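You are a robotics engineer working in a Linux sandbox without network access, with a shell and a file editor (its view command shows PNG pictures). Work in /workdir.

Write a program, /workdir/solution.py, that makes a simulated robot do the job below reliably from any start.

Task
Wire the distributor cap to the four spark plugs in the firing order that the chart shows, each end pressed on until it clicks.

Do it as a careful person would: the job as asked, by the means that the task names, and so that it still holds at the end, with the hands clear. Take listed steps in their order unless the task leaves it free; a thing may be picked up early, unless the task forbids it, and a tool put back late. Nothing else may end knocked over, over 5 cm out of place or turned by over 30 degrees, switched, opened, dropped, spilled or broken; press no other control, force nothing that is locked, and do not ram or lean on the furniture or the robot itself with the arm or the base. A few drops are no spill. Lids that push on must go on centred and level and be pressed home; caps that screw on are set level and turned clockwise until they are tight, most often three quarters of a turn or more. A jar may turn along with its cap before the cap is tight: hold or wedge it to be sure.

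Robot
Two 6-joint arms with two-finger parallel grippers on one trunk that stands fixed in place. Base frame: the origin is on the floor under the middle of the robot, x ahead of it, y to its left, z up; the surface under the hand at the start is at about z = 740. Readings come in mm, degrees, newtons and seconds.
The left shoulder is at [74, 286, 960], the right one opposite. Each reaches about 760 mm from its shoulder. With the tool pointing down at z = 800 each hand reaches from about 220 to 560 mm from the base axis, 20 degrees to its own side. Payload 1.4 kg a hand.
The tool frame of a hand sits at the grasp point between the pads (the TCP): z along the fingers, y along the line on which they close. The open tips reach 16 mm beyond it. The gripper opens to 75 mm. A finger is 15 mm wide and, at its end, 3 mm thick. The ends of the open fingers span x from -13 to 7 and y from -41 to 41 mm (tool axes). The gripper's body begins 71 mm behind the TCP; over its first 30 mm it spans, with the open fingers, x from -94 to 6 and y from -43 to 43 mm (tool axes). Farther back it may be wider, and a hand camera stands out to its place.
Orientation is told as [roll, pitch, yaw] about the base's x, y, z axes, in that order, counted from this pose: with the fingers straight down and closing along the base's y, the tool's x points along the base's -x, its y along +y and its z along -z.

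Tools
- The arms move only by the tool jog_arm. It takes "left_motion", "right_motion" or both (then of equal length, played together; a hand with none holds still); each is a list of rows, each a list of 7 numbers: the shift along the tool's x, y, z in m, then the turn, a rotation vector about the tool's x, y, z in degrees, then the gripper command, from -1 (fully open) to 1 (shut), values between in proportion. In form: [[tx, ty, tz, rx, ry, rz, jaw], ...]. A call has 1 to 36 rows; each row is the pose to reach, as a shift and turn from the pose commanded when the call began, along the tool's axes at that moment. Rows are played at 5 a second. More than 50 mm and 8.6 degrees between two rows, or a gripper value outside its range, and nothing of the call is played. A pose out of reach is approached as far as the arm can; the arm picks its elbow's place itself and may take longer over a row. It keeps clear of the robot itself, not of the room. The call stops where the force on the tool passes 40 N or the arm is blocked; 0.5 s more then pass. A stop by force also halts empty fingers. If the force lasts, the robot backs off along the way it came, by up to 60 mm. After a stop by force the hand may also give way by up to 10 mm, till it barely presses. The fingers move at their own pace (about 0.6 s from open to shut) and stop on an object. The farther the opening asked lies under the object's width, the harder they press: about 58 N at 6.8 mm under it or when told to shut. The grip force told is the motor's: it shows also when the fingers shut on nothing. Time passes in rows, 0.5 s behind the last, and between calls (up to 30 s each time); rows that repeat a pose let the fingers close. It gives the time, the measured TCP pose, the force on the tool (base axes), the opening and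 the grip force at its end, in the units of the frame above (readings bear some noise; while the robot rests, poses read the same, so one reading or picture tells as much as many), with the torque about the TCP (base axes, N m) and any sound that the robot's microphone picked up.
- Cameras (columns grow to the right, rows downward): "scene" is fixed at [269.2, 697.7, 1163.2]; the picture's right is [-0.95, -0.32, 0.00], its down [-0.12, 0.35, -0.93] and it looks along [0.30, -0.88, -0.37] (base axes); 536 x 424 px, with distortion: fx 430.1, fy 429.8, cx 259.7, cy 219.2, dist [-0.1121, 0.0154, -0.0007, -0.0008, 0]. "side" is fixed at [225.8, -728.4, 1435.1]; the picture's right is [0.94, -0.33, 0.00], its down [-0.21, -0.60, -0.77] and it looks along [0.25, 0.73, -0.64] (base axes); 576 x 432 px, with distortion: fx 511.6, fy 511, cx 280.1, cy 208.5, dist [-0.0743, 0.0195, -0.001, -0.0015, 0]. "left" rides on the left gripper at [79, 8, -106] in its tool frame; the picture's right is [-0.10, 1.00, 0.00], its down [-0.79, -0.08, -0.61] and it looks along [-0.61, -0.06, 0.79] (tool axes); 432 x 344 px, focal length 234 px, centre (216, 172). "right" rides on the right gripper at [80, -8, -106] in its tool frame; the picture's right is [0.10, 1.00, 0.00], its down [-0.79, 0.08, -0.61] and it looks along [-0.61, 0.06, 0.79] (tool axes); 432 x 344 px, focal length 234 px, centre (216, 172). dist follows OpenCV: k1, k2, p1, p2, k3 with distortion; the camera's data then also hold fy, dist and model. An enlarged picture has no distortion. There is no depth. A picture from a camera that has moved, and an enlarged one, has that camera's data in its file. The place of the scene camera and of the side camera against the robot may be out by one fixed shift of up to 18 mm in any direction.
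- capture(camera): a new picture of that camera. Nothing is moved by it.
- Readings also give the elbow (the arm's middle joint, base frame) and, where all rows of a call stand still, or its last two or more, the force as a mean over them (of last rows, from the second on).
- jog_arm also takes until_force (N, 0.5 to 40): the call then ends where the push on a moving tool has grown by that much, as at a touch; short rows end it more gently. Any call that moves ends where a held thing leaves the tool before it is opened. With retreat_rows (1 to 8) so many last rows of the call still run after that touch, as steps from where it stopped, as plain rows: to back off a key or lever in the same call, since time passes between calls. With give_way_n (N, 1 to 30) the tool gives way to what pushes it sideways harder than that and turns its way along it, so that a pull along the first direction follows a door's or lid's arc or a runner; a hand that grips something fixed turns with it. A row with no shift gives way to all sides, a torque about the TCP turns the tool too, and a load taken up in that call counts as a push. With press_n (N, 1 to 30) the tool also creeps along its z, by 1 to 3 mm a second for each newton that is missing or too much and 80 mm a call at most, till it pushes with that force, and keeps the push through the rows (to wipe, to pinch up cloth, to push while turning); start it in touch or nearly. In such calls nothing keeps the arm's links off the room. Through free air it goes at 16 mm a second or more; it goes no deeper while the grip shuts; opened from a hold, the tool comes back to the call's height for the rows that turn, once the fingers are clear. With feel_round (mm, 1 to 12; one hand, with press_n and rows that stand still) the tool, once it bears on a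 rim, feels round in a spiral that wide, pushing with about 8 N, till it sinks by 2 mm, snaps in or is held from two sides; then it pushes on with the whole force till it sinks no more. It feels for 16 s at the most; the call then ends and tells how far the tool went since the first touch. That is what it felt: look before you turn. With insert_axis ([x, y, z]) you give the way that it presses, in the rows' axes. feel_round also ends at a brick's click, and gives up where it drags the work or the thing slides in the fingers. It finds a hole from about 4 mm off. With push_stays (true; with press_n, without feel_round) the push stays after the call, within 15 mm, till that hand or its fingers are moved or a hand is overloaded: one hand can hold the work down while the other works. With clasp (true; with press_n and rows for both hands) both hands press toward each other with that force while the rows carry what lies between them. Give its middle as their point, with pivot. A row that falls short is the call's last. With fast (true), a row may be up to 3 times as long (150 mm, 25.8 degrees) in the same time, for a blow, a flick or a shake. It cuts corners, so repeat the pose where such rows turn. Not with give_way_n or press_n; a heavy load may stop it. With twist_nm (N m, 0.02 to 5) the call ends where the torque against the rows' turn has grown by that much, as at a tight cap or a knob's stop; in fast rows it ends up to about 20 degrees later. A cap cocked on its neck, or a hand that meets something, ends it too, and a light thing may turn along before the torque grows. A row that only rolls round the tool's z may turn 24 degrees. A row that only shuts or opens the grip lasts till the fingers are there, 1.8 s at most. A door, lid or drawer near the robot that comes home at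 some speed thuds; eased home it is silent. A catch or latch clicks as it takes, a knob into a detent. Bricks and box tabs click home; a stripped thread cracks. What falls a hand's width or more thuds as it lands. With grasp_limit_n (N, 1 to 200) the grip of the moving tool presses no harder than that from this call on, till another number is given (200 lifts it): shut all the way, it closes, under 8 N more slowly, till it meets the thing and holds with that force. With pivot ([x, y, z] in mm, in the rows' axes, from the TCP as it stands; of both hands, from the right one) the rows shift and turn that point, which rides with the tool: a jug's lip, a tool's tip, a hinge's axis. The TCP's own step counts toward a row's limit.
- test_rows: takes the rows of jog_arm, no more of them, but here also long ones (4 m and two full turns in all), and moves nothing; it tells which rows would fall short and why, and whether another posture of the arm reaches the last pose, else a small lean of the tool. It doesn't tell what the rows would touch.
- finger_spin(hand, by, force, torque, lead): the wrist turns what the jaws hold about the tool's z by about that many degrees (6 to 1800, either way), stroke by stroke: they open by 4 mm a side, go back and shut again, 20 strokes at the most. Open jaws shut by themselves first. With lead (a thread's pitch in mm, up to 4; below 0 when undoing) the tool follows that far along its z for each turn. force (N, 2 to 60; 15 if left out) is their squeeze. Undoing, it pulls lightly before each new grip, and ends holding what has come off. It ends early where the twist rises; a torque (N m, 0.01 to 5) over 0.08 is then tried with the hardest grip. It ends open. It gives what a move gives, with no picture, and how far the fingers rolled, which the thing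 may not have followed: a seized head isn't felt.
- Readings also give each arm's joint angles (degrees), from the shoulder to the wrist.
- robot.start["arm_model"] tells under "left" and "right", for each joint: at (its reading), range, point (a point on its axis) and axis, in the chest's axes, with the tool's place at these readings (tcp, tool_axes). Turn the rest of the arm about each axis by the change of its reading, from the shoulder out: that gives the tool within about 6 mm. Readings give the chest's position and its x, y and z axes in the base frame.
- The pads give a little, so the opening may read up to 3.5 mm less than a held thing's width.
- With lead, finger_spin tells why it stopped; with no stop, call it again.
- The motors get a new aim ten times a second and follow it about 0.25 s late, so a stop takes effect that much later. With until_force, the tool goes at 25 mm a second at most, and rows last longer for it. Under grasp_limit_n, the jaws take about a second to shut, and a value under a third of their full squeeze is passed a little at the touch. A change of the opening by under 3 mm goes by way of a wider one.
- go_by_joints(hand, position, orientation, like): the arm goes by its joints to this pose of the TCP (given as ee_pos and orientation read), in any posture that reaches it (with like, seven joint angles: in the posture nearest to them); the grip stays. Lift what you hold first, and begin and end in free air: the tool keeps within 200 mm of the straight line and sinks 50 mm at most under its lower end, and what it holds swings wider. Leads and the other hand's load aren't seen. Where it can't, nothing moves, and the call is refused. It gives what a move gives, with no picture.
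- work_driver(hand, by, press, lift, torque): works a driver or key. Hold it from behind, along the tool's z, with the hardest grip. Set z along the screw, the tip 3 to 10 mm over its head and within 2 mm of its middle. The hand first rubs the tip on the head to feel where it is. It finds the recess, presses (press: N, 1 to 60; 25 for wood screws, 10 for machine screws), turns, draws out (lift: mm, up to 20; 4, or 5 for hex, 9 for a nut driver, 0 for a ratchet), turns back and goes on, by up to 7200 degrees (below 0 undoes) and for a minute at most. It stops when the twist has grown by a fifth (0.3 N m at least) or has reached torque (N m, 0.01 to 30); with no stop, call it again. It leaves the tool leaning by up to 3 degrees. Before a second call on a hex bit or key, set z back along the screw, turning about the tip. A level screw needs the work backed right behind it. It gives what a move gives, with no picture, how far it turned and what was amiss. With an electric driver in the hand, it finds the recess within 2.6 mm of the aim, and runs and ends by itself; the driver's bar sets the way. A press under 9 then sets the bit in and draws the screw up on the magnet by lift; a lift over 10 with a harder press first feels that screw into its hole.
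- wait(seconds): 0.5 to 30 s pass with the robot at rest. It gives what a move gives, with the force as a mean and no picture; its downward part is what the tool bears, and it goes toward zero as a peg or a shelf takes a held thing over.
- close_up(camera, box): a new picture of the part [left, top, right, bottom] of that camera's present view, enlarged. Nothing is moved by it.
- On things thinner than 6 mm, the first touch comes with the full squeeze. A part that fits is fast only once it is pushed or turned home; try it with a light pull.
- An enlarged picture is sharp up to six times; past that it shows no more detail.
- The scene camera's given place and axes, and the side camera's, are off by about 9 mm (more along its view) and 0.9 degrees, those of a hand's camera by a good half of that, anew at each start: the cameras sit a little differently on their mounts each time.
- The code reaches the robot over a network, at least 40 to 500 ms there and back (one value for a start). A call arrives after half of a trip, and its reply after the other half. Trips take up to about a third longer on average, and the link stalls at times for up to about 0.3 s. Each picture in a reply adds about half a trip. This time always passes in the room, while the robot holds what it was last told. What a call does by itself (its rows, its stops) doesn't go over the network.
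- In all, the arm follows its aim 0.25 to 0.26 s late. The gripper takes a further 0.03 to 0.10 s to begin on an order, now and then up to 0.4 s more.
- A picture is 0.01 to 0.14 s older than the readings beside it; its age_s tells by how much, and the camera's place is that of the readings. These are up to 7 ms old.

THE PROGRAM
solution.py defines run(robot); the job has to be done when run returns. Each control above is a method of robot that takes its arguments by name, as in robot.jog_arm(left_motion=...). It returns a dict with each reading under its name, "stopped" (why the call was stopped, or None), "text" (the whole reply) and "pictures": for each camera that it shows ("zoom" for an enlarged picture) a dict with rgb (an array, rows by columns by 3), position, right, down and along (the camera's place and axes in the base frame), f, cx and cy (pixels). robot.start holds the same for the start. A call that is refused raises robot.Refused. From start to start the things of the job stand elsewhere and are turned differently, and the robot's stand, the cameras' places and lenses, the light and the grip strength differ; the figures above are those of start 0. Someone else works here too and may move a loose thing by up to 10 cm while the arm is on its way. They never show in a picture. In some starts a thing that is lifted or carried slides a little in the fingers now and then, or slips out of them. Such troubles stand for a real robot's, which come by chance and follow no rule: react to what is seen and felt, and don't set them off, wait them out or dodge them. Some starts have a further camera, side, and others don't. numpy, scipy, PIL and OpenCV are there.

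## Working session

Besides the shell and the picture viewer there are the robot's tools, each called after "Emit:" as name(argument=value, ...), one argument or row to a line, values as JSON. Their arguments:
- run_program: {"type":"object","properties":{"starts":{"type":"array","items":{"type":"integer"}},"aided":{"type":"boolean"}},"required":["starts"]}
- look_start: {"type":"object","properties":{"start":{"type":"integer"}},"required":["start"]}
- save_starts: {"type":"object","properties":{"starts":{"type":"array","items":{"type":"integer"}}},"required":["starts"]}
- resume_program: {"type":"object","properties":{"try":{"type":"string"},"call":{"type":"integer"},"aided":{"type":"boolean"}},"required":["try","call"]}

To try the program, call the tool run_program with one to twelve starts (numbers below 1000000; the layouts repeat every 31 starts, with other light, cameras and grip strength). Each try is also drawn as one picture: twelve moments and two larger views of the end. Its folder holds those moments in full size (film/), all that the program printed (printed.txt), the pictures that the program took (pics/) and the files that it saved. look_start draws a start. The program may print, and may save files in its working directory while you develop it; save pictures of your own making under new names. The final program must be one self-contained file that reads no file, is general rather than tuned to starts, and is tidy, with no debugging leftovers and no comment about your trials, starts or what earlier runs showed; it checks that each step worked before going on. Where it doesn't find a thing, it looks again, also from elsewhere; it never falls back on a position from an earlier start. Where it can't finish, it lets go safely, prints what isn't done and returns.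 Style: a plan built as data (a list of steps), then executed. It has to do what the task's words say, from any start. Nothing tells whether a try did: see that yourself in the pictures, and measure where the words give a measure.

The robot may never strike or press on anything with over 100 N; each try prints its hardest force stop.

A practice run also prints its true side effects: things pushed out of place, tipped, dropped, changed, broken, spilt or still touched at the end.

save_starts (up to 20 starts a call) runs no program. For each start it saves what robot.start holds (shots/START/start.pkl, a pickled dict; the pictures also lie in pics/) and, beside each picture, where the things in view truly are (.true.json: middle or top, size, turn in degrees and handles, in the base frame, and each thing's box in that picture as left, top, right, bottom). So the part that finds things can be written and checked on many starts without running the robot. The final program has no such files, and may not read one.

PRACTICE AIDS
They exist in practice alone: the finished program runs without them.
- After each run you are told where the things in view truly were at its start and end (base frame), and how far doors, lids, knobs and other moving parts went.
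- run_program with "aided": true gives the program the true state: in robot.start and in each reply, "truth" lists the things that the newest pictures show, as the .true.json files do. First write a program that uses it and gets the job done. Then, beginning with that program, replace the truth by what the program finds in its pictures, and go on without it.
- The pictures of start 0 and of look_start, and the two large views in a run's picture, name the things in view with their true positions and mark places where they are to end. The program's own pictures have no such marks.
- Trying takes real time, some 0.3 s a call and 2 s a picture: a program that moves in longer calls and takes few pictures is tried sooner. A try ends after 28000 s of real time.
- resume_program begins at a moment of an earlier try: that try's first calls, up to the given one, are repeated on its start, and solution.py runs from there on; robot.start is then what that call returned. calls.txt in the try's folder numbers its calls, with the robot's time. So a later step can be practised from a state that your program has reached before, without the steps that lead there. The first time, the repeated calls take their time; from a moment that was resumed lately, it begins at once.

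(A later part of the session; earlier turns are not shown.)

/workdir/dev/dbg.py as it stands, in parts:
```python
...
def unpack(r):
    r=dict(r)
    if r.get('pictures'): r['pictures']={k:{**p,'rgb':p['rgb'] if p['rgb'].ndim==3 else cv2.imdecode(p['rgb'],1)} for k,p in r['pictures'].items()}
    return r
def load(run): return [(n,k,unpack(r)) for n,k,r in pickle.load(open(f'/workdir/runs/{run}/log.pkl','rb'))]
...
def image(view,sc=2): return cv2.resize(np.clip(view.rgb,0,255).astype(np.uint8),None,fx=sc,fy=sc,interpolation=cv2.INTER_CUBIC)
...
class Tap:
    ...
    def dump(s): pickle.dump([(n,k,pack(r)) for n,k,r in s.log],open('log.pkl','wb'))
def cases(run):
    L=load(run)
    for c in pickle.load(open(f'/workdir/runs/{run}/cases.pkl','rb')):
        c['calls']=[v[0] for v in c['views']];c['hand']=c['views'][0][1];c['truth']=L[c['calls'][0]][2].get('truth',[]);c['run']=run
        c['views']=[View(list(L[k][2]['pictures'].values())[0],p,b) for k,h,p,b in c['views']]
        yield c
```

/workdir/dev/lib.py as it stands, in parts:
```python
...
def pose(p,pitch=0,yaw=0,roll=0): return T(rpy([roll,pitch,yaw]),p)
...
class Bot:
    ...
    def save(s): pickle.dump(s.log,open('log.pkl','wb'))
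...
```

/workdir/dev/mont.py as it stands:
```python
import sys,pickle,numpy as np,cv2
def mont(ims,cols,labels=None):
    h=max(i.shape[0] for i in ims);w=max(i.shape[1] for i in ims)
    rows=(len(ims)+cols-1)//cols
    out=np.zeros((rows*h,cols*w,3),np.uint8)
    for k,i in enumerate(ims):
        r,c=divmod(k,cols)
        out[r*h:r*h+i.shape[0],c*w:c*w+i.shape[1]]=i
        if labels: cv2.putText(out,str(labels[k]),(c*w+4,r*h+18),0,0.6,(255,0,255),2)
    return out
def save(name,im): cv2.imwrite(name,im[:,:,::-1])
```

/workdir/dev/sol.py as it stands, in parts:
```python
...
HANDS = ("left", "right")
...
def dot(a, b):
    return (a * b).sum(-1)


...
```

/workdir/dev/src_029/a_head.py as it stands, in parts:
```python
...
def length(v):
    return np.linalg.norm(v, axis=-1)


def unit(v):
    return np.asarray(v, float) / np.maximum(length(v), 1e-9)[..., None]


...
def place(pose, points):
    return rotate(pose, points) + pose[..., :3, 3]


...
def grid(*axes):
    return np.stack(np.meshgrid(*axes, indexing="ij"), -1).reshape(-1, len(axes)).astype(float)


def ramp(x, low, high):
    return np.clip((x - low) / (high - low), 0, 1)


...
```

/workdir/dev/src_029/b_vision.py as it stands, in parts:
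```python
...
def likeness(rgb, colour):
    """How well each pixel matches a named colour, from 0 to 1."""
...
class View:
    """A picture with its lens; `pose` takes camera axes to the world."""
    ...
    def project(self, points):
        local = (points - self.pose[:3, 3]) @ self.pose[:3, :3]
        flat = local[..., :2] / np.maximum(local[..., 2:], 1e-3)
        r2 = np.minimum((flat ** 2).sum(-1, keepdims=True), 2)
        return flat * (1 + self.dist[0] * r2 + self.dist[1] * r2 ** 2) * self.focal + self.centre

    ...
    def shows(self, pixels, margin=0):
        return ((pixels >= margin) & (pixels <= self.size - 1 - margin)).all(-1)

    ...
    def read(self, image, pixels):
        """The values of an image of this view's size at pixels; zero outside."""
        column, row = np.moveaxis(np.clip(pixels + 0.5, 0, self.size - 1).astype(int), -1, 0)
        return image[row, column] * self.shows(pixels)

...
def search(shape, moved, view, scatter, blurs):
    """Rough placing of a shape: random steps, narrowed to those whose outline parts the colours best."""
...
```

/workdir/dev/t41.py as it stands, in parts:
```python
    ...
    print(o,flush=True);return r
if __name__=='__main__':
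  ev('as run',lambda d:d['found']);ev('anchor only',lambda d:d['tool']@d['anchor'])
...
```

View /workdir/view/a.png

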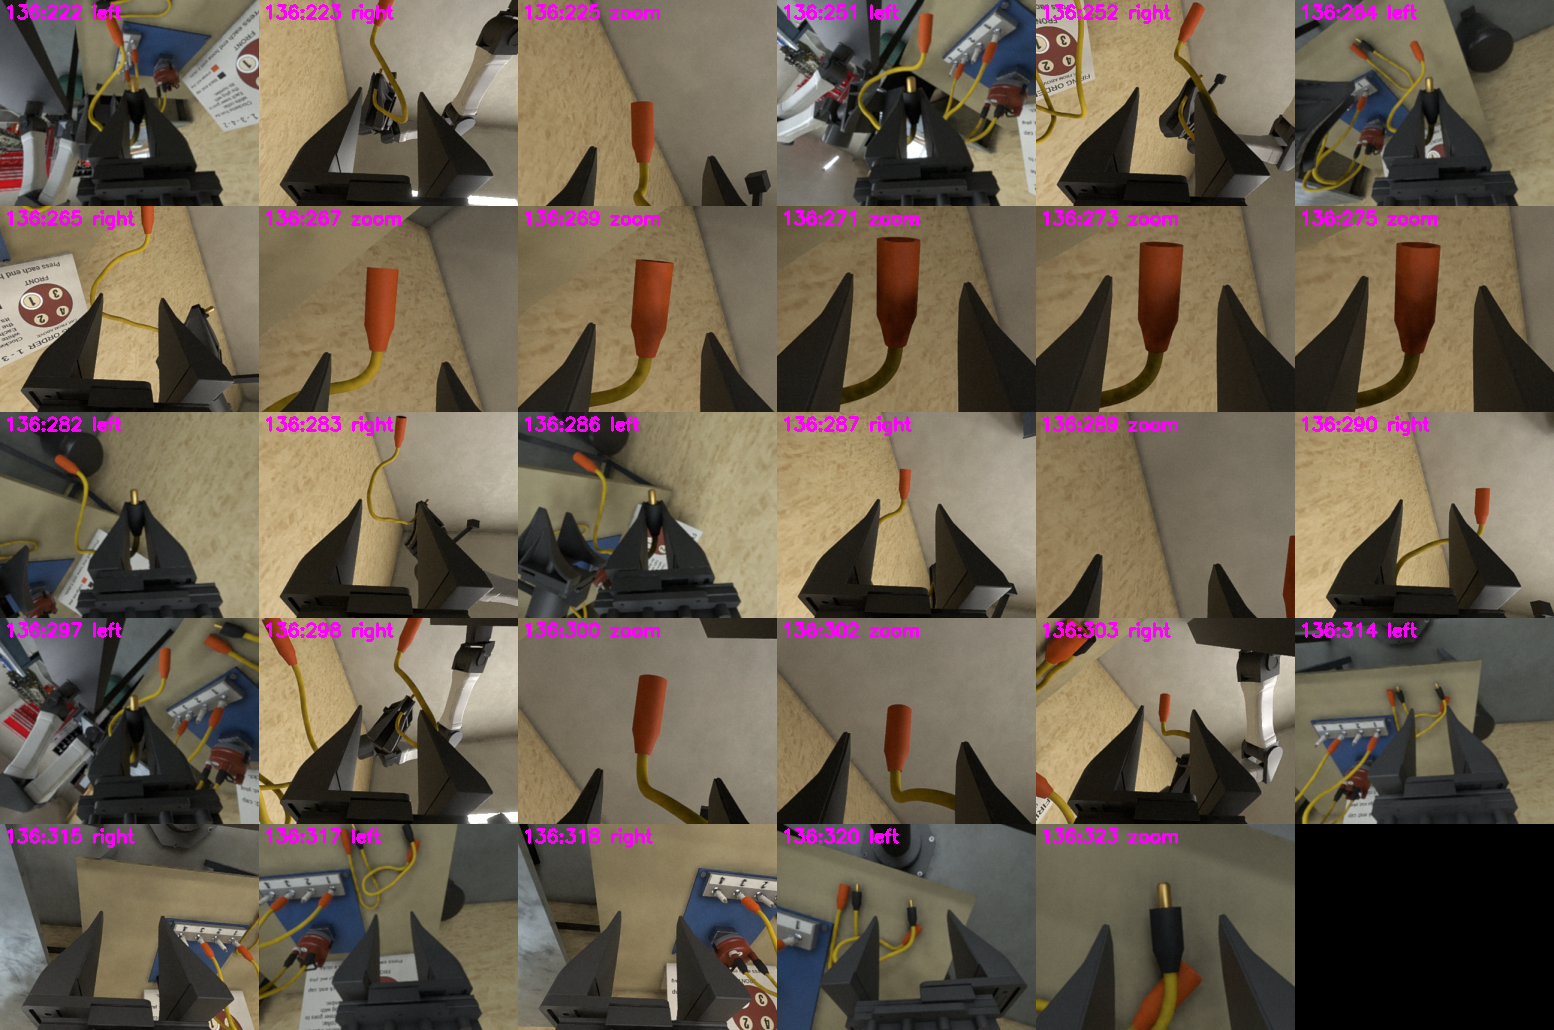

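```bash
cd /workdir && export OMP_NUM_THREADS=1; ls shots | head -40 | tr '\n' ' '; ls shots/12; python3 - <<'E'
import json,glob,numpy as np
for s in range(31):
    T={}
    for f in glob.glob(f'/workdir/shots/{s}/**/*.true.json',recursive=True):
        d=json.load(open(f))
        d=d if isinstance(d,list) else d.get('things',d)
        for t in d:
            c=t.get('centre') or t.get('top')
            T[(t['name'],tuple(c))]=t
    leads=[k[1] for k in T if k[0]=='ignition lead']
    print(s,[tuple(int(x) for x in l) for l in leads if l[2]>750],len(leads))
E
python3 - <<'E'
import pickle
s=pickle.load(open('/workdir/shots/12/start.pkl','rb'))
print(s['arm_model']['left']['range'],s['arm_model']['left']['at'])
E
```

```text
0 1 10 11 12 13 14 15 16 17 18 19 2 20 21 22 23 24 25 26 27 28 29 3 30 4 5 6 7 8 9 pics
start.pkl
0 [] 4
1 [] 4
2 [] 4
3 [] 4
4 [] 4
5 [(355, -304, 751)] 4
6 [] 4
7 [(437, -304, 751)] 4
8 [(420, -35, 751), (439, -331, 753)] 4
9 [] 4
10 [(390, -203, 751)] 4
11 [] 4
12 [(395, -168, 775)] 4
13 [] 4
14 [] 4
15 [(346, 182, 753)] 4
16 [(339, 121, 756), (361, -210, 754)] 4
17 [(417, -185, 758)] 4
18 [] 4
19 [] 4
20 [] 4
21 [] 4
22 [(347, -166, 783)] 4
23 [(377, -29, 760)] 4
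24 [(413, 55, 770)] 4
25 [(358, -32, 771)] 4
26 [(420, 96, 752)] 4
27 [(425, 105, 755)] 4
28 [(402, -142, 777)] 4
29 [(364, -298, 754)] 4
30 [(387, 68, 752), (367, -177, 751)] 4
[[-148.0, 173.0], [-88.0, 118.0], [0.0, 0.0], [2.0, 175.0], [-88.0, 88.0], [2.0, 178.0], [-118.0, 118.0]] [41.73, 12.52, 0.0, 83.38, 83.92, 89.7, 41.5]
```

```bash
cd /workdir && for d in runs/02[3-9]_start*; do n=${d##*start}; l=$((n%31)); case $l in 12|13|17|22|24|25|28|29|30) [ -f $d/notes.txt ] && { echo "$d L$l: $(grep -c TROUBLE $d/notes.txt) troubles"; grep -h "chose\|TROUBLE" $d/notes.txt | sed 's/\[[0-9]*\] *//' | cut -c1-100 | head -9 | sed 's/^/     /'; } ;; esac; done 2>/dev/null | head -150
```

```text
runs/023_start12 L12: 5 troubles
     chose left orange [-218.6  241.1    8.1] heading 5 cost 0.0
     chose left black [-236.9  159.8    7.5] heading 20 cost 0.0
     TROUBLE enter (3, 'black') the black end did not find its post
     chose right orange [-232.4 -112.4    9.3] heading 22 cost 6.5
     TROUBLE share (4,) the black end is not seen well from close by
     TROUBLE share (4,) the hanging black end was not seen
     TROUBLE share (4,) the orange end is not seen well from close by
     TROUBLE share (4,) the orange end is not seen well from close by
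     chose right black [ -78.3 -276.7   10.2] heading 0 cost 2.5
runs/023_start13 L13: 2 troubles
     chose left orange [-136.7  284.5    8.2] heading 33 cost 0.0
     chose right orange [-222.4 -217.8    7.1] heading -30 cost 0.0
     TROUBLE share (3,) the left hand does not hold the black end
     TROUBLE share (3,) the hanging black end did not come between the fingers
     chose right orange [ -81.4 -299.5    8.9] heading 9 cost 0.8
     chose left orange [-227.4  127.2    8. ] heading -27 cost 12.3
runs/023_start17 L17: 1 troubles
     chose left orange [-160.5  262.8    6.6] heading 11 cost 0.0
     TROUBLE pick_up (1,) stopped in row 8 (left hand): the held thing left the tool; the commanded pose 
     chose left orange [-162.   246.5    7.7] heading 10 cost 0.0
     chose right orange [-218.2 -142.8    8.9] heading 26 cost 6.5
     chose left black [-57.4 231.3   6.1] heading 9 cost 5.0
     chose right black [-175.1 -257.     6.8] heading -10 cost 0.0
runs/023_start22 L22: 17 troubles
     chose left orange [-157.  271.    8.] heading -1 cost 0.0
     TROUBLE enter (1, 'orange') the orange end did not find its post
     chose right orange [-184.5 -299.5    6.9] heading 18 cost 0.0
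     chose left black [-232.4  191.9    6.5] heading 29 cost 0.0
     chose left orange [-233.6  -80.5    6.6] heading -8 cost 28.0
     TROUBLE pick_up (2,) there is no room to grip the orange end
     chose left orange [-234.6  -80.     6.5] heading -8 cost 27.6
     TROUBLE pick_up (2,) there is no room to grip the orange end
     chose left orange [-234.2  -79.5    7.4] heading -8 cost 27.7
runs/023_start28 L28: 4 troubles
     chose left orange [-185.   154.3    8. ] heading 8 cost 0.8
     chose right orange [-176.8 -259.     6.6] heading 15 cost 0.0
     chose right orange [-224.7 -134.8    7.2] heading 20 cost 6.5
     TROUBLE share (4,) the right hand does not hold the orange end
     TROUBLE share (4,) the hanging orange end did not come between the fingers
     TROUBLE share (4,) the right hand does not hold the orange end
     chose left orange [-124.   244.9    6.7] heading -8 cost 2.5
     TROUBLE line_up (2, 'orange') the orange end sits badly in the left hand
runs/023_start29 L29: 16 troubles
     chose left orange [-212.4  256.7    9.8] heading -20 cost 0.0
     chose right orange [-174.5 -274.1    7.1] heading 14 cost 0.0
     chose left black [-225.4  177.1    6.7] heading -10 cost 1.9
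     TROUBLE pick_up (2,) no loose lead was found within reach
     TROUBLE pick_up (2,) no loose lead was found within reach
     TROUBLE pick_up (2,) no loose lead was found within reach
     TROUBLE pick_up (2,) no loose lead was found within reach
     TROUBLE pick_up (2,) no loose lead was found within reach
     TROUBLE pick_up (2,) no loose lead was found within reach
runs/024_start22 L22: 6 troubles
     chose left orange [-231.6  -83.1    6.7] heading -8 cost 6.3
     TROUBLE pick_up (1,) the arm would meet the other arm
     TROUBLE share (1,) the hanging black end was not seen
     TROUBLE share (1,) there is no room to take the hanging end
     TROUBLE share (1,) the orange end is not seen well from close by
     chose right orange [-183.6 -300.8    6.3] heading 17 cost 0.0
     chose left black [-157.5  318.     6.4] heading 0 cost 0.0
     TROUBLE pick_up (4,) stopped in row 5 (left hand): the held thing left the tool; the commanded pose 
     chose left black [-233.6  189.5    6.8] heading 29 cost 0.0
runs/024_start30 L30: 22 troubles
     chose left orange [-242.3   52.2    8.9] heading 21 cost 5.3
     TROUBLE enter (1, 'orange') the orange end did not find its post
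     TROUBLE enter (1, 'orange') the orange end did not find its post
     TROUBLE line_up (1, 'orange') the orange end sits badly in the left hand
     TROUBLE enter (1, 'orange') the orange end did not find its post
     TROUBLE enter (1, 'orange') the orange end did not find its post
     TROUBLE enter (1, 'orange') the orange end did not find its post
     chose right orange [-260.1  -75.    11.5] heading -20 cost 4.5
     TROUBLE share (3,) the black end is not seen well from close by
runs/024_start44 L13: 4 troubles
     chose left orange [-226.6  127.2    8.8] heading -27 cost 5.0
     chose right orange [ -79.1 -299.4    9.2] heading 8 cost 0.6
     chose right orange [-220.6 -215.2    6.8] heading -29 cost 0.0
     TROUBLE pick_up (4,) stopped in row 1 (right hand): the held thing left the tool; the commanded pose
     chose right orange [-219.6 -216.7    7.2] heading -30 cost 0.0
     TROUBLE share (4,) the left hand does not hold the black end
     chose left orange [-133.4  286.1    6.4] heading 33 cost 0.0
     TROUBLE enter (2, 'orange') the orange end did not find its post
     TROUBLE enter (2, 'orange') the orange end did not find its post
runs/024_start48 L17: 3 troubles
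     chose right black [-174.1 -262.4    8.3] heading -9 cost 0.0
     chose left black [-168.5  308.8    9. ] heading 12 cost 0.0
     chose right orange [-215.7 -138.9    9.7] heading 27 cost 5.0
     TROUBLE share (4,) the black end is not seen well from close by
     TROUBLE share (4,) the hanging black end did not come between the fingers
     TROUBLE share (4,) there is no room to take the hanging end
     chose left orange [-48.7 185.1   9.7] heading 8 cost 5.0
runs/024_start53 L22: 16 troubles
     chose left orange [-199.2  146.5   10.9] heading 32 cost 0.0
     chose right orange [-182.  -303.4    9.8] heading 19 cost 0.0
     TROUBLE line_up (3, 'black') the board was not recognised from close by
     TROUBLE line_up (3, 'black') the board was not recognised from close by
     TROUBLE line_up (3, 'black') the board was not recognised from close by
     TROUBLE press (3, 'black') the black end did not click
     TROUBLE line_up (3, 'black') the board was not recognised from close by
     TROUBLE line_up (3, 'black') the board was not recognised from close by
     TROUBLE press (3, 'black') the black end did not click
runs/024_start55 L24: 1 troubles
     chose left orange [-237.6  116.5    9. ] heading -21 cost 4.5
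     chose right orange [-227.  -230.7    7.6] heading -27 cost 0.0
     chose left black [-227.7  298.7    7.9] heading 34 cost 0.0
     chose right black [ -56.4 -254.7    8.9] heading 30 cost 4.5
     TROUBLE enter (2, 'black') the black end sits badly in the right hand
runs/024_start59 L28: 0 troubles
     chose left orange [-127.9  245.7    7.2] heading -8 cost 2.2
     chose right orange [-181.8 -259.1    7.8] heading 16 cost 0.0
     chose right orange [-228.6 -135.4    7.6] heading 21 cost 5.0
     chose left orange [-184.6  156.4    5.4] heading 10 cost 0.0
runs/024_start60 L29: 1 troubles
     chose left orange [-235.5  134.2    8.6] heading -10 cost 5.0
     chose right orange [-227.  -128.6    6.7] heading -1 cost 9.9
     TROUBLE pick_up (3,) stopped in row 2 (right hand): the force on the tool passed its limit at 40 N (
     chose right orange [-226.9 -128.1    6.2] heading 0 cost 10.9
runs/025_start43 L12: 4 troubles
     chose left orange [-218.9  240.8    6.8] heading 5 cost 0.0
     chose right orange [ -77.1 -325.4   10.1] heading -1 cost 19.4
     chose right orange [-229.9 -110.1    9.8] heading 22 cost 5.7
     TROUBLE share (4,) the hanging black end was not seen
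     TROUBLE share (4,) the hanging black end did not come between the fingers
     TROUBLE share (4,) the orange end is not seen well from close by
     TROUBLE share (4,) the orange end is not seen well from close by
     chose left orange [-232.9  136.     9.1] heading 9 cost 1.5
runs/025_start56 L25: 4 troubles
     chose left orange [-238.1  116.2    8.1] heading -32 cost 5.3
     TROUBLE pick_up (1,) stopped in row 1 (left hand): the held thing left the tool; the commanded pose 
     chose left orange [-233.8  109.6    6.6] heading -26 cost 5.7
     TROUBLE share (1,) the arm would meet the robot's body
     TROUBLE share (1,) the hanging orange end did not come between the fingers
     TROUBLE share (1,) the hanging orange end did not come between the fingers
     chose right orange [-115.2 -320.9    8. ] heading 19 cost 0.0
     chose right orange [-217.6 -194.3    5.8] heading 25 cost 1.0
     chose left orange [-99.5 244.9   6.6] heading -9 cost 0.6
runs/025_start61 L30: 0 troubles
     chose left orange [-242.2   56.3    8.1] heading 21 cost 6.5
     chose right orange [-266.4  -71.     8.6] heading -20 cost 3.5
     chose right orange [-178.3 -281.6    8. ] heading 33 cost 0.0
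     chose left orange [-132.7  276.     6.2] heading -7 cost 2.2
runs/025_start79 L17: 3 troubles
     chose left orange [-158.2  265.1    6.2] heading 13 cost 0.0
     chose right orange [-216.9 -140.9    6.8] heading 28 cost 5.7
     TROUBLE share (3,) the black end is not seen well from close by
     TROUBLE share (3,) the hanging black end did not come between the fingers
     TROUBLE share (3,) there is no room to take the hanging end
     chose left black [-53.9 233.9   5.7] heading 8 cost 5.0
     chose right black [-177.1 -258.8    6.4] heading -10 cost 0.0
runs/025_start84 L22: 6 troubles
```

```bash
cd /workdir && export OMP_NUM_THREADS=1; cat dev/dbg.py | head -70; cat dev/calls.py; grep -n "pick_up (4" runs/029_start146/notes.txt | head -4
```

```text
import sys,pickle,time,copy;sys.path.insert(0,'/workdir/dev')
from sol import *
import sol
from mont import mont,save
np.set_printoptions(suppress=True,precision=1,linewidth=200)
def pack(r):
    r=dict(r)
    if r.get('pictures'): r['pictures']={k:{**p,'rgb':cv2.imencode('.png',p['rgb'])[1]} for k,p in r['pictures'].items()}
    return r
def unpack(r):
    r=dict(r)
    if r.get('pictures'): r['pictures']={k:{**p,'rgb':p['rgb'] if p['rgb'].ndim==3 else cv2.imdecode(p['rgb'],1)} for k,p in r['pictures'].items()}
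    return r
def load(run): return [(n,k,unpack(r)) for n,k,r in pickle.load(open(f'/workdir/runs/{run}/log.pkl','rb'))]
_f=None
def note(*a):
    global _f
    if _f is None:_f=open('notes.txt','w')
    print(*a,file=_f,flush=True)
def image(view,sc=2): return cv2.resize(np.clip(view.rgb,0,255).astype(np.uint8),None,fx=sc,fy=sc,interpolation=cv2.INTER_CUBIC)
def overlay(im,view,shape,pose,sc=2,reach=3):
    p,n,k=shape.outline(view,pose)
    if len(p):
        w=place(pose,p);o,wt=match_edges(view,w,n,k,reach)
        for u,a,b in zip(view.project(w),o,wt):
            cv2.circle(im,tuple(int(round(x*4)) for x in (u+.5)*sc-.5),4,(0,255,0) if b>.5 and abs(a)<1.2 else (255,0,255),-1,shift=2)
    return im
def draw(view,shape,pose,sc=2): return overlay(image(view,sc),view,shape,pose,sc)
def truth_end(t):
    a=np.radians(t['yaw']+90);return end_pose(np.array(t['centre'],float),np.array([np.cos(a),np.sin(a),0]))
class Tap:
    """records every call; answers the first n calls from an earlier log"""
    def __init__(s,robot,run=None,n=0):
        s.old=load(run)[:n+1] if run else [('start',{},robot.start)]
        s._r=robot;s.start=s.old[0][2];s.Refused=getattr(robot,'Refused',KeyError);s.log=[s.old[0]]
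    def __getattr__(s,name):
        def g(**kw):
            k=len(s.log)
            if k<len(s.old):
                assert s.old[k][0]==name,(k,name,s.old[k][0])
                r=s.old[k][2]
            else:
                if s._r is None: raise StopIteration
                r=getattr(s._r,name)(**kw)
            s.log.append((name,kw,r));return r
        return g
    def dump(s): pickle.dump([(n,k,pack(r)) for n,k,r in s.log],open('log.pkl','wb'))
def cases(run):
    L=load(run)
    for c in pickle.load(open(f'/workdir/runs/{run}/cases.pkl','rb')):
        c['calls']=[v[0] for v in c['views']];c['hand']=c['views'][0][1];c['truth']=L[c['calls'][0]][2].get('truth',[]);c['run']=run
        c['views']=[View(list(L[k][2]['pictures'].values())[0],p,b) for k,h,p,b in c['views']]
        yield c
import sys;sys.path.insert(0,'/workdir/dev')
import pickle,re
L=pickle.load(open(f'/workdir/runs/{sys.argv[1]}/log.pkl','rb'));a,b=map(int,sys.argv[2].split('-'));hs=sys.argv[3:] or ['left','right']
for i in range(a,b+1):
    n,k,r=L[i]
    if n!='jog_arm':continue
    print(i,{x[0]:len(y) for x,y in k.items()},*[f"{h[0]} {[round(v) for v in r[h+'_joint angles']]} {[round(v) for v in r[h+'_ee_pos']]} F{[round(v) for v in r[h+'_force']]}" for h in hs],[l[:1]+l[l.find('(row'):] for l in r['text'].split('\n') if 'out of reach' in l],(r['stopped'] or '')[:70])
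605:[505] == pick_up (4,) t 1050.2
620:[518] TROUBLE pick_up (4,) stopped in row 4 (left hand): the force on the tool passed its limit at 40 N (the readings are from after the stop); the commanded pose is now the measured one
623:[519] == pick_up (4,) t 1073.4
625:[520] TROUBLE pick_up (4,) joint 4 at its end (1 is at the shoulder)
```

```bash
cd /workdir && export OMP_NUM_THREADS=1; python3 dev/calls.py 029_start146 513-523 left | cut -c1-220; python3 - <<'E'
import pickle,numpy as np
np.set_printoptions(suppress=True,precision=3,linewidth=200)
L=pickle.load(open('/workdir/runs/029_start146/log.pkl','rb'))
for k in (518,519,520):
    print(k,L[k][2]['text'][:1100]);
    print({a:np.array(b)[:3] for a,b in L[k][1].items()})
E
tail -8 runs/029_start146/calls.txt | cut -c1-150;  sed -n 517,521p runs/029_start146/calls.txt | cut -c1-150
```

```text
514 {'l': 3} l [23, 53, 0, 78, 77, 74, 31] [325, 117, 817] F[0, 0, 0] [] 
515 {'l': 2} l [23, 56, 0, 79, 73, 75, 31] [323, 115, 795] F[1, 1, 0] [] 
517 {'l': 6} l [21, 83, 0, 38, 99, 67, 21] [358, 102, 775] F[-2, 0, 15] [] 
518 {'l': 4} l [20, 76, 0, 52, 93, 66, 24] [345, 104, 784] F[1, 0, -1] [] stopped in row 4 (left hand): the force on the tool passed its limit a
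519 {'l': 2, 'r': 2} l [20, 74, 0, 52, 90, 66, 24] [354, 100, 781] F[-7, 1, 2] ['l(row 1: joint 4 at its end (1 is at the shoulder); short by 25.0 mm and 6.0 degrees)'] 
520 {'l': 10, 'r': 10} l [20, 74, 0, 52, 90, 66, 24] [355, 100, 781] F[-5, 2, 2] ['l(row 1: joint 4 at its end (1 is at the shoulder); short by 15.0 mm and 5.0 degrees)'] 
521 {'l': 2, 'r': 2} l [20, 74, 0, 52, 90, 66, 24] [355, 100, 780] F[-6, 1, 2] ['l(row 1: joint 4 at its end (1 is at the shoulder); short by 10.0 mm and 3.0 degrees)'] 
522 {'l': 9, 'r': 9} l [20, 74, 0, 52, 90, 66, 24] [355, 100, 780] F[-6, 2, 2] ['l(row 1: joint 4 at its end (1 is at the shoulder); short by 29.0 mm and 6.0 degrees)'] 
523 {'l': 2, 'r': 2} l [20, 74, 0, 52, 90, 66, 24] [355, 100, 780] F[-5, 2, 2] ['l(row 1: joint 4 at its end (1 is at the shoulder); short by 10.0 mm and 3.0 degrees)'] 
518 time: 1072.4
left_ee_pos: [344.6, 103.7, 783.7]
left_orientation: [-1.7, 45.9, 11.9]
left_force: [1.4, 0.0, -1.4]
left_torque: [0.0, 0.08, 0.02]
left_width: 50.4
left_gripper_force: 0.2
left_joint angles: [20.5, 75.7, 0.0, 51.6, 93.0, 65.8, 24.1]
left_elbow: [319.0, 204.1, 1024.9]
right_ee_pos: [301.4, -299.7, 1011.4]
right_orientation: [-2.3, -0.7, 4.8]
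right_force: [0.3, -0.7, -0.1]
right_torque: [0.0, -0.03, 0.01]
right_width: 33.6
right_gripper_force: 0.0
right_joint angles: [2.2, 2.5, 0.0, 94.8, 81.9, 92.3, -2.7]
right_elbow: [91.0, -299.2, 1224.0]
left joints allow a turn about the tool's z of: [0.0, 0.0]
chest position: [-0.1, -0.1, 959.9]
chest axes: [[1.0, -0.0001, 0.0], [0.0001, 1.0, 0.0], [0.0, 0.0, 1.0]]
stops so far: 6, the hardest at 42 N
stopped in row 4 (left hand): the force on the tool passed its limit at 40 N (the readings are from after the stop); the commanded pose is now the measured one
{'left_motion': array([[-0.023, -0.004,  0.008,  1.621, -4.271,  2.136, -0.333],
       [-0.046, -0.009,  0.015,  3.221, -8.553,  4.265, -0.333],
       [-0.045, -0.001,  0.029,  2.193, -6.032,  3.498, -0.333]])}
519 time: 1073.4
left_ee_pos: [354.5, 99.8, 780.6]
left_orientation: [-4.9, 42.3, 9.7]
left_force: [-6.7, 1.2, 1.7]
left_torque: [0.03, 0.09, 0.06]
left_width: 50.4
left_gripper_force: 0.1
left_joint angles: [20.5, 74.5, 0.0, 52.0, 89.6, 65.8, 24.1]
left_elbow: [317.1, 204.2, 1031.0]
left hand out of reach, approached as far as the arm can: row 1 (row 1: joint 4 at its end (1 is at the shoulder); short by 25.0 mm and 6.0 degrees)
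right_ee_pos: [301.3, -299.3, 1011.5]
right_orientation: [-2.3, -0.7, 4.9]
right_force: [0.3, -0.4, 1.0]
right_torque: [0.02, 0.0, 0.0]
right_width: 33.6
right_gripper_force: 0.0
right_joint angles: [2.2, 2.5, 0.0, 94.8, 81.9, 92.3, -2.6]
right_elbow: [91.0, -299.2, 1224.0]
left joints allow a turn about the tool's z of: [0.0, 0.0]
right joints allow a turn about the tool's z of: [130.0, -120.0]
chest position: [-0.2, -0.1, 959.9]
chest axes: [[1.0, 0.0, 0.0], [0.0, 1.0, 0.0], [0.0, 0.0, 1.0]]
stops so far: 6, the hardest at 42 N
{'left_motion': array([[-0.022, -0.008,  0.003,  2.281, -5.104,  2.503, -0.333],
       [-0.022, -0.008,  0.003,  2.281, -5.104,  2.503, -0.333]]), 'right_motion': array([[ 0.   , -0.   , -0.   , -0.   ,  0.001, -0.   ,  0.093],
       [ 0.   , -0.   , -0.   , -0.   ,  0.001, -0.   ,  0.093]])}
520 time: 1074.5
left_ee_pos: [354.6, 99.8, 780.6]
left_orientation: [-4.9, 42.3, 9.7]
left_force: [-5.4, 2.2, 1.9]
left_torque: [0.03, 0.06, 0.02]
left_width: 50.4
left_gripper_force: 0.0
left_joint angles: [20.4, 74.5, 0.0, 52.0, 89.6, 65.8, 24.1]
left_elbow: [317.1, 204.2, 1031.0]
left hand out of reach, approached as far as the arm can: row 1 (row 1: joint 4 at its end (1 is at the shoulder); short by 15.0 mm and 5.0 degrees)
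right_ee_pos: [300.4, -299.9, 1010.2]
right_orientation: [-2.3, -0.4, 4.8]
right_force: [1.2, 0.4, 0.7]
right_torque: [0.0, 0.03, 0.02]
right_width: 33.6
right_gripper_force: 0.0
right_joint angles: [2.1, 2.4, 0.0, 95.2, 81.8, 92.3, -2.7]
right_elbow: [91.0, -299.2, 1224.0]
left joints allow a turn about the tool's z of: [0.0, 0.0]
right joints allow a turn about the tool's z of: [130.0, -120.0]
chest position: [-0.2, -0.1, 959.9]
chest axes: [[1.0, 0.0, 0.0], [0.0, 1.0, 0.0], [0.0, 0.0, 1.0]]
stops so far: 6, the hardest at 42 N
{'left_motion': array([[  0.003,  -0.003,  -0.013,   0.441,  -4.355,   1.843,  -0.333],
       [  0.007,  -0.007,  -0.025,   0.937,  -8.733,   3.614,  -0.333],
       [  0.035,  -0.001,  -0.045,  -0.74 , -11.893,   4.306,  -0.333]]), 'right_motion': array([[ 0.002, -0.001,  0.002, -0.001,  0.282, -0.072,  0.093],
       [ 0.004, -0.001,  0.003, -0.004,  0.564, -0.144,  0.093],
       [ 0.008, -0.003,  0.007, -0.014,  1.146, -0.189,  0.093]])}
564 1119.8 s jog_arm
565 1120.9 s jog_arm
566 1122.0 s jog_arm
567 1123.1 s jog_arm
568 1124.1 s jog_arm
569 1125.2 s jog_arm
570 1126.7 s jog_arm
571 1127.8 s jog_arm
517 1067.7 s jog_arm
518 1068.1 s close_up
519 1070.6 s jog_arm
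520 1072.4 s jog_arm
521 1073.4 s jog_arm
```

```bash
cd /workdir && sed -n 1,110p dev/src/b_vision.py
```

```text
# ---------------------------------------------------------------- pictures and shapes

def likeness(rgb, colour):
    """How well each pixel matches a named colour, from 0 to 1."""
    r, g, b = (rgb[..., k] + 3 for k in range(3))
    top, low = np.maximum(np.maximum(r, g), b), np.minimum(np.minimum(r, g), b)
    purity, hue = (top - low) / top, (g - b) / np.maximum(r - b, 1)
    if colour == "red":
        return ramp(r / g, 1.35, 1.7) * ramp(hue, 0.3, 0.2) * ramp(r, 14, 24)
    if colour == "orange":
        return ramp(r / g, 1.4, 1.7) * ramp(hue, 0.12, 0.2) * ramp(purity, 0.65, 0.77) * ramp(r, 25, 40)
    if colour == "orange dimmed":
        return np.maximum(likeness(rgb, "orange"), 0.5 * ramp(r / g, 1.55, 1.8) * ramp(r, 12, 20))
    if colour == "orange shaded":
        return np.maximum(likeness(rgb, "orange dimmed"), ramp(top, 60, 40))
    if colour == "yellow":
        return ramp(r / g, 1.55, 1.4) * ramp(g / b, 2.0, 2.7) * ramp(r, 12, 22)
    if colour == "blue":
        return ramp(b / r, 1.3, 1.8) * ramp(b, 18, 30)
    if colour == "white":
        return ramp(purity, 0.28, 0.16) * ramp(top, 60, 90)
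    if colour == "black":
        return ramp(top, 85, 60) * ramp(top - low, 26, 14)
    if colour == "grey":
        return ramp(top, 130, 95) * ramp(purity, 0.4, 0.25)
    if colour == "brass":
        return ramp(r / b, 1.3, 1.7)
    return np.ones_like(r)


def white_balance(rgb):
    """Gains that give the table, which fills much of the picture, its known colour."""
    r, g, b = (rgb[..., k] + 1.0 for k in range(3))
    table = (r > 60) & (r / g > 0.93) & (r / g < 1.3) & (g / b > 1.15) & (g / b < 1.6)
    return np.array([128, 117, 88]) / np.median(rgb[table], 0) if table.mean() > 0.05 else np.ones(3)


class View:
    """A picture with its lens; `pose` takes camera axes to the world."""

    def __init__(self, picture, pose=None, balance=1.0):
        rgb = cv2.GaussianBlur(picture["rgb"].astype(np.float32) * np.float32(balance), (0, 0), 0.7)
        self.glare = cv2.GaussianBlur(ramp(np.float32(picture["rgb"].min(2)), 205, 225), (0, 0), min(picture["f"] / 30, 20))
        self.rgb = np.maximum(rgb - 40 * self.glare[..., None], 0)
        self.size = np.array(self.rgb.shape[1::-1])
        self.focal = np.array([picture["f"], picture.get("fy", picture["f"])])
        self.centre = np.array([picture["cx"], picture["cy"]]) - 0.5
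        self.dist = np.array(picture.get("dist", np.zeros(5)), float)
        told = frame(squared_up([picture[k] for k in ("right", "down", "along")]), picture["position"])
        self.pose = told if pose is None else pose

    def project(self, points):
        local = (points - self.pose[:3, 3]) @ self.pose[:3, :3]
        flat = local[..., :2] / np.maximum(local[..., 2:], 1e-3)
        r2 = np.minimum((flat ** 2).sum(-1, keepdims=True), 2)
        return flat * (1 + self.dist[0] * r2 + self.dist[1] * r2 ** 2) * self.focal + self.centre

    def rays(self, pixels):
        flat = seen = (np.asarray(pixels, float) - self.centre) / self.focal
        for _ in range(4 if self.dist.any() else 0):
            r2 = (flat ** 2).sum(-1, keepdims=True)
            flat = seen / (1 + self.dist[0] * r2 + self.dist[1] * r2 ** 2)
        return np.concatenate([flat, np.ones_like(flat[..., :1])], -1) @ self.pose[:3, :3].T

    def shows(self, pixels, margin=0):
        return ((pixels >= margin) & (pixels <= self.size - 1 - margin)).all(-1)

    def colours(self, pixels):
        table = np.clip(pixels, -9, 9999).astype(np.float32).reshape(-1, pixels.shape[-2], 2)
        found = cv2.remap(self.rgb, table, None, cv2.INTER_LINEAR, borderMode=cv2.BORDER_REPLICATE)
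        return found.reshape(pixels.shape[:-1] + (3,))

    def read(self, image, pixels):
        """The values of an image of this view's size at pixels; zero outside."""
        column, row = np.moveaxis(np.clip(pixels + 0.5, 0, self.size - 1).astype(int), -1, 0)
        return image[row, column] * self.shows(pixels)

    def edge_profile(self, pixels, normals, colours, reach):
        """Along each normal, pixel by pixel, how much it looks like the border of that colour."""
        steps = np.arange(-reach - 4, reach + 5)
        line = pixels[:, None] + steps[:, None] * normals[:, None]
        rgb = self.colours(line)
        tone = rgb ** 0.75
        slope = np.linalg.norm(tone[:, 2:] - tone[:, :-2], axis=-1)
        match = np.zeros(rgb.shape[:2])
        for colour in set(colours):
            match[colours == colour] = likeness(rgb[colours == colour], colour)
        inner = np.max([match[:, 2:-6], match[:, 1:-7], match[:, :-8]], 0)
        outer = np.minimum(match[:, 6:-2], match[:, 7:-1])
        cable = likeness(rgb, "yellow")
        cable[np.isin(colours, ("brass", "yellow", "orange dimmed"))] = 0
        clear = 1 - np.maximum(cable[:, 2:-6], cable[:, 6:-2])
        before, here, after = slope[:, 2:-4], slope[:, 3:-3], slope[:, 4:-2]
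        peak = (here >= before) & (here > after) & self.shows(line[:, 4:-4], 2)
        score = peak * ramp(here, 0.7, 2.5) * (here / (here + 3)) * inner * (1 - 0.6 * outer) * clear
        exact = steps[4:-4] + 0.5 * (after - before) / np.maximum(2 * here - before - after, 1e-3)
        return score, exact


class Shape:
    """A rigid body made of upright cone sections and boxes, each of one colour.

    A piece whose colour begins with a dash hides what is behind it, but its own outline is not used.
    """

    def __init__(self, turned, boxes=()):
        cones = [(colour, (x, y, z0, z1, r0, r1)) for colour, (x, y), profile in turned
                 for (z0, r0), (z1, r1) in zip(profile, profile[1:]) if z1 > z0]
        self.cones = np.array([c for _, c in cones], float).reshape(-1, 6)
        self.boxes = np.array([b for _, *b in boxes], float).reshape(-1, 2, 3)
```

```bash
cd /workdir && export OMP_NUM_THREADS=1; cat > dev/t50.py <<'E'
# gathers the views of hanging ends with their outcome
from dbg import *
import glob,os
out=[]
for d in sorted(glob.glob('/workdir/runs/02[4-9]_start*')):
    if not os.path.exists(d+'/cases.pkl'):continue
    run=d.split('/')[-1];lay=int(run.split('start')[1])%31
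    N=open(d+'/notes.txt').read().split('\n')
    if lay not in(12,13,17,22,23,24,25,28,29,30,0,1,4):continue
    L=pickle.load(open(d+'/log.pkl','rb'));C=pickle.load(open(d+'/cases.pkl','rb'))
    by={}
    for c in C: by.setdefault(c['views'][0][0],[]).append(c)
    cyl=0
    for i,l in enumerate(N):
        m=re.match(r'\[\d+\] == share \((\d)',l)
        if m:cyl=int(m[1])
        m=re.match(r'\[(\d+)\]   found \[(.*?)\] \[(.*?)\]',l)
        if not m:continue
        k=int(m[1])
        if k not in by or k-1 not in by:continue
        res=next(x for x in N[i+1:] if re.search('expect|TROUBLE|shut ',x))
        res='again' if 'expect' in res else 'ok' if 'shut ' in res else res.split(') ')[-1][:44]
        cs=[by[k-1][0],by[k][0]];holder='left' if L[k-3][2].get('left_width',L[k-2][2]['left_width'])<22 else 'right'
        looks=[c for j in range(k+1,k+14) for c in by.get(j,[]) if c['who']=='look_closely'][:5] if res!='again' else []
        out.append(dict(run=run,lay=lay,cyl=cyl,k=k,res=res,holder=holder,kind=cs[0]['kind'],middle=np.array(m[2].split(),float),axis=unit(np.array(m[3].split(','),float)),
          pics=[list(L[c['views'][0][0]][2]['pictures'].values())[0] for c in cs],poses=[c['views'][0][2] for c in cs],bal=[c['views'][0][3] for c in cs],tools=[c['tool'] for c in cs],
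          looks=[(c['tool'],c['found'],c['support']) for c in looks],board=cs[0]['board']))
pickle.dump(out,open('/workdir/dev/hang.pkl','wb'))
from collections import Counter
print(len(out),Counter(o['res'] for o in out))
E
cd dev && python3 t50.py
```

```text
177 Counter({'ok': 106, 'again': 24, 'the orange end is not seen well from close b': 23, 'the arm would meet the other arm': 7, 'there is no room to take the hanging end': 5, 'the hanging orange end did not come between ': 4, 'the black end is not seen well from close by': 3, "the arm would meet the robot's body": 3, 'the hanging black end did not come between t': 2})
```

```bash
cd /workdir/dev && export OMP_NUM_THREADS=1; cat > t51.py <<'E'
from dbg import *
D=pickle.load(open('hang.pkl','rb'))
def trace_cable(views, start, axis, goal, LEN=300, STEP=12, BEND=1.2):
    gaps = [cv2.distanceTransform((likeness(view.rgb, "yellow") < 0.5).astype(np.uint8), cv2.DIST_L2, 3) for view in views]
    bends = grid(*[(-0.5, -0.22, 0, 0.22, 0.5)] * 3)
    paths, costs = np.array([[start - STEP * axis, start]]), np.zeros(1)
    for left in np.arange(LEN - STEP, -1, -STEP):
        way = unit(paths[:, -1] - paths[:, -2])[:, None]
        ways = unit(way + bends)
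        points = paths[:, -1:] + STEP * ways
        new = costs[:, None] + BEND * dot(ways - way, ways - way) + (np.maximum(length(points - goal) - left, 0) / 20) ** 2
        for view, gap in zip(views, gaps):
            near = ramp(gap[...], 0, 1)
            px = view.project(points)
            miss = (view.read(gap, px) + 99 * ~view.shows(px)) * length(points - view.pose[:3, 3]) / view.focal[0]
            new += ramp(miss, 1, 12)
        order = np.argsort(new, None)[:6000]
        points = points.reshape(-1, 3)[order]
        first = np.sort(np.unique((points // 4) @ (1, 1e3, 1e6), return_index=True)[1])[:250]
        paths, costs = np.concatenate([paths[order[first] // len(bends)], points[first, None]], 1), new.ravel()[order[first]]
    return paths[0, 1:], costs[0]
def get(o):
    views=[View(unpack({'pictures':{'a':p}})['pictures']['a'],P,b) for p,P,b in zip(o['pics'],o['poses'],o['bal'])]
    tool=o['tools'][HANDS.index(o['holder'])]
    return views,place(tool,(-22,0,-3))
def show(o,views,path):
    ims=[]
    for v in views:
        im=image(v,1)
        for j,u in enumerate(v.project(path)):cv2.circle(im,tuple(int(x) for x in np.clip(u,-99,999)),2,(0,255,255) if j<9 else (255,0,255),-1)
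        ims.append(cv2.resize(im,None,fx=.6,fy=.6,interpolation=cv2.INTER_AREA))
    return ims
if __name__=='__main__':
    ims=[];lab=[]
    sel=[o for o in D if o['res'] not in('ok','again')][::3][:10]+[o for o in D if o['res']=='ok'][::21][:5]
    for o in sel:
        views,goal=get(o);t=time.process_time();path,c=trace_cable(views,o['middle']+23*o['axis'],o['axis'],goal)
        print(o['run'],o['k'],o['res'],round(c,1),round(time.process_time()-t,2),round(length(path[-1]-goal)))
        ims+=show(o,views,path);lab+=[o['run'][9:]+':'+str(o['k']),o['res'][:14]]
    save('/workdir/view/a.png',mont(ims,6,lab))
E
python3 t51.py
```

```text
024_start22 53 there is no room to take the hanging end 27.6 0.29 12
024_start48 154 the black end is not seen well from close by 34.0 0.27 19
025_start43 200 the orange end is not seen well from close b 20.0 0.26 13
025_start56 91 the hanging orange end did not come between  34.2 0.25 29
025_start84 191 the orange end is not seen well from close b 16.4 0.26 28
025_start84 234 the orange end is not seen well from close b 19.7 0.25 8
029_start136 208 the orange end is not seen well from close b 12.7 0.23 18
029_start136 252 the arm would meet the robot's body 9.6 0.26 22
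029_start136 298 the orange end is not seen well from close b 8.8 0.28 28
029_start136 363 the arm would meet the other arm 14.3 0.23 15
024_start22 61 ok 22.9 0.27 8
024_start53 40 ok 26.6 0.26 15
025_start43 184 ok 14.8 0.24 11
025_start84 251 ok 20.8 0.25 9
029_start124 174 ok 16.6 0.25 10
```

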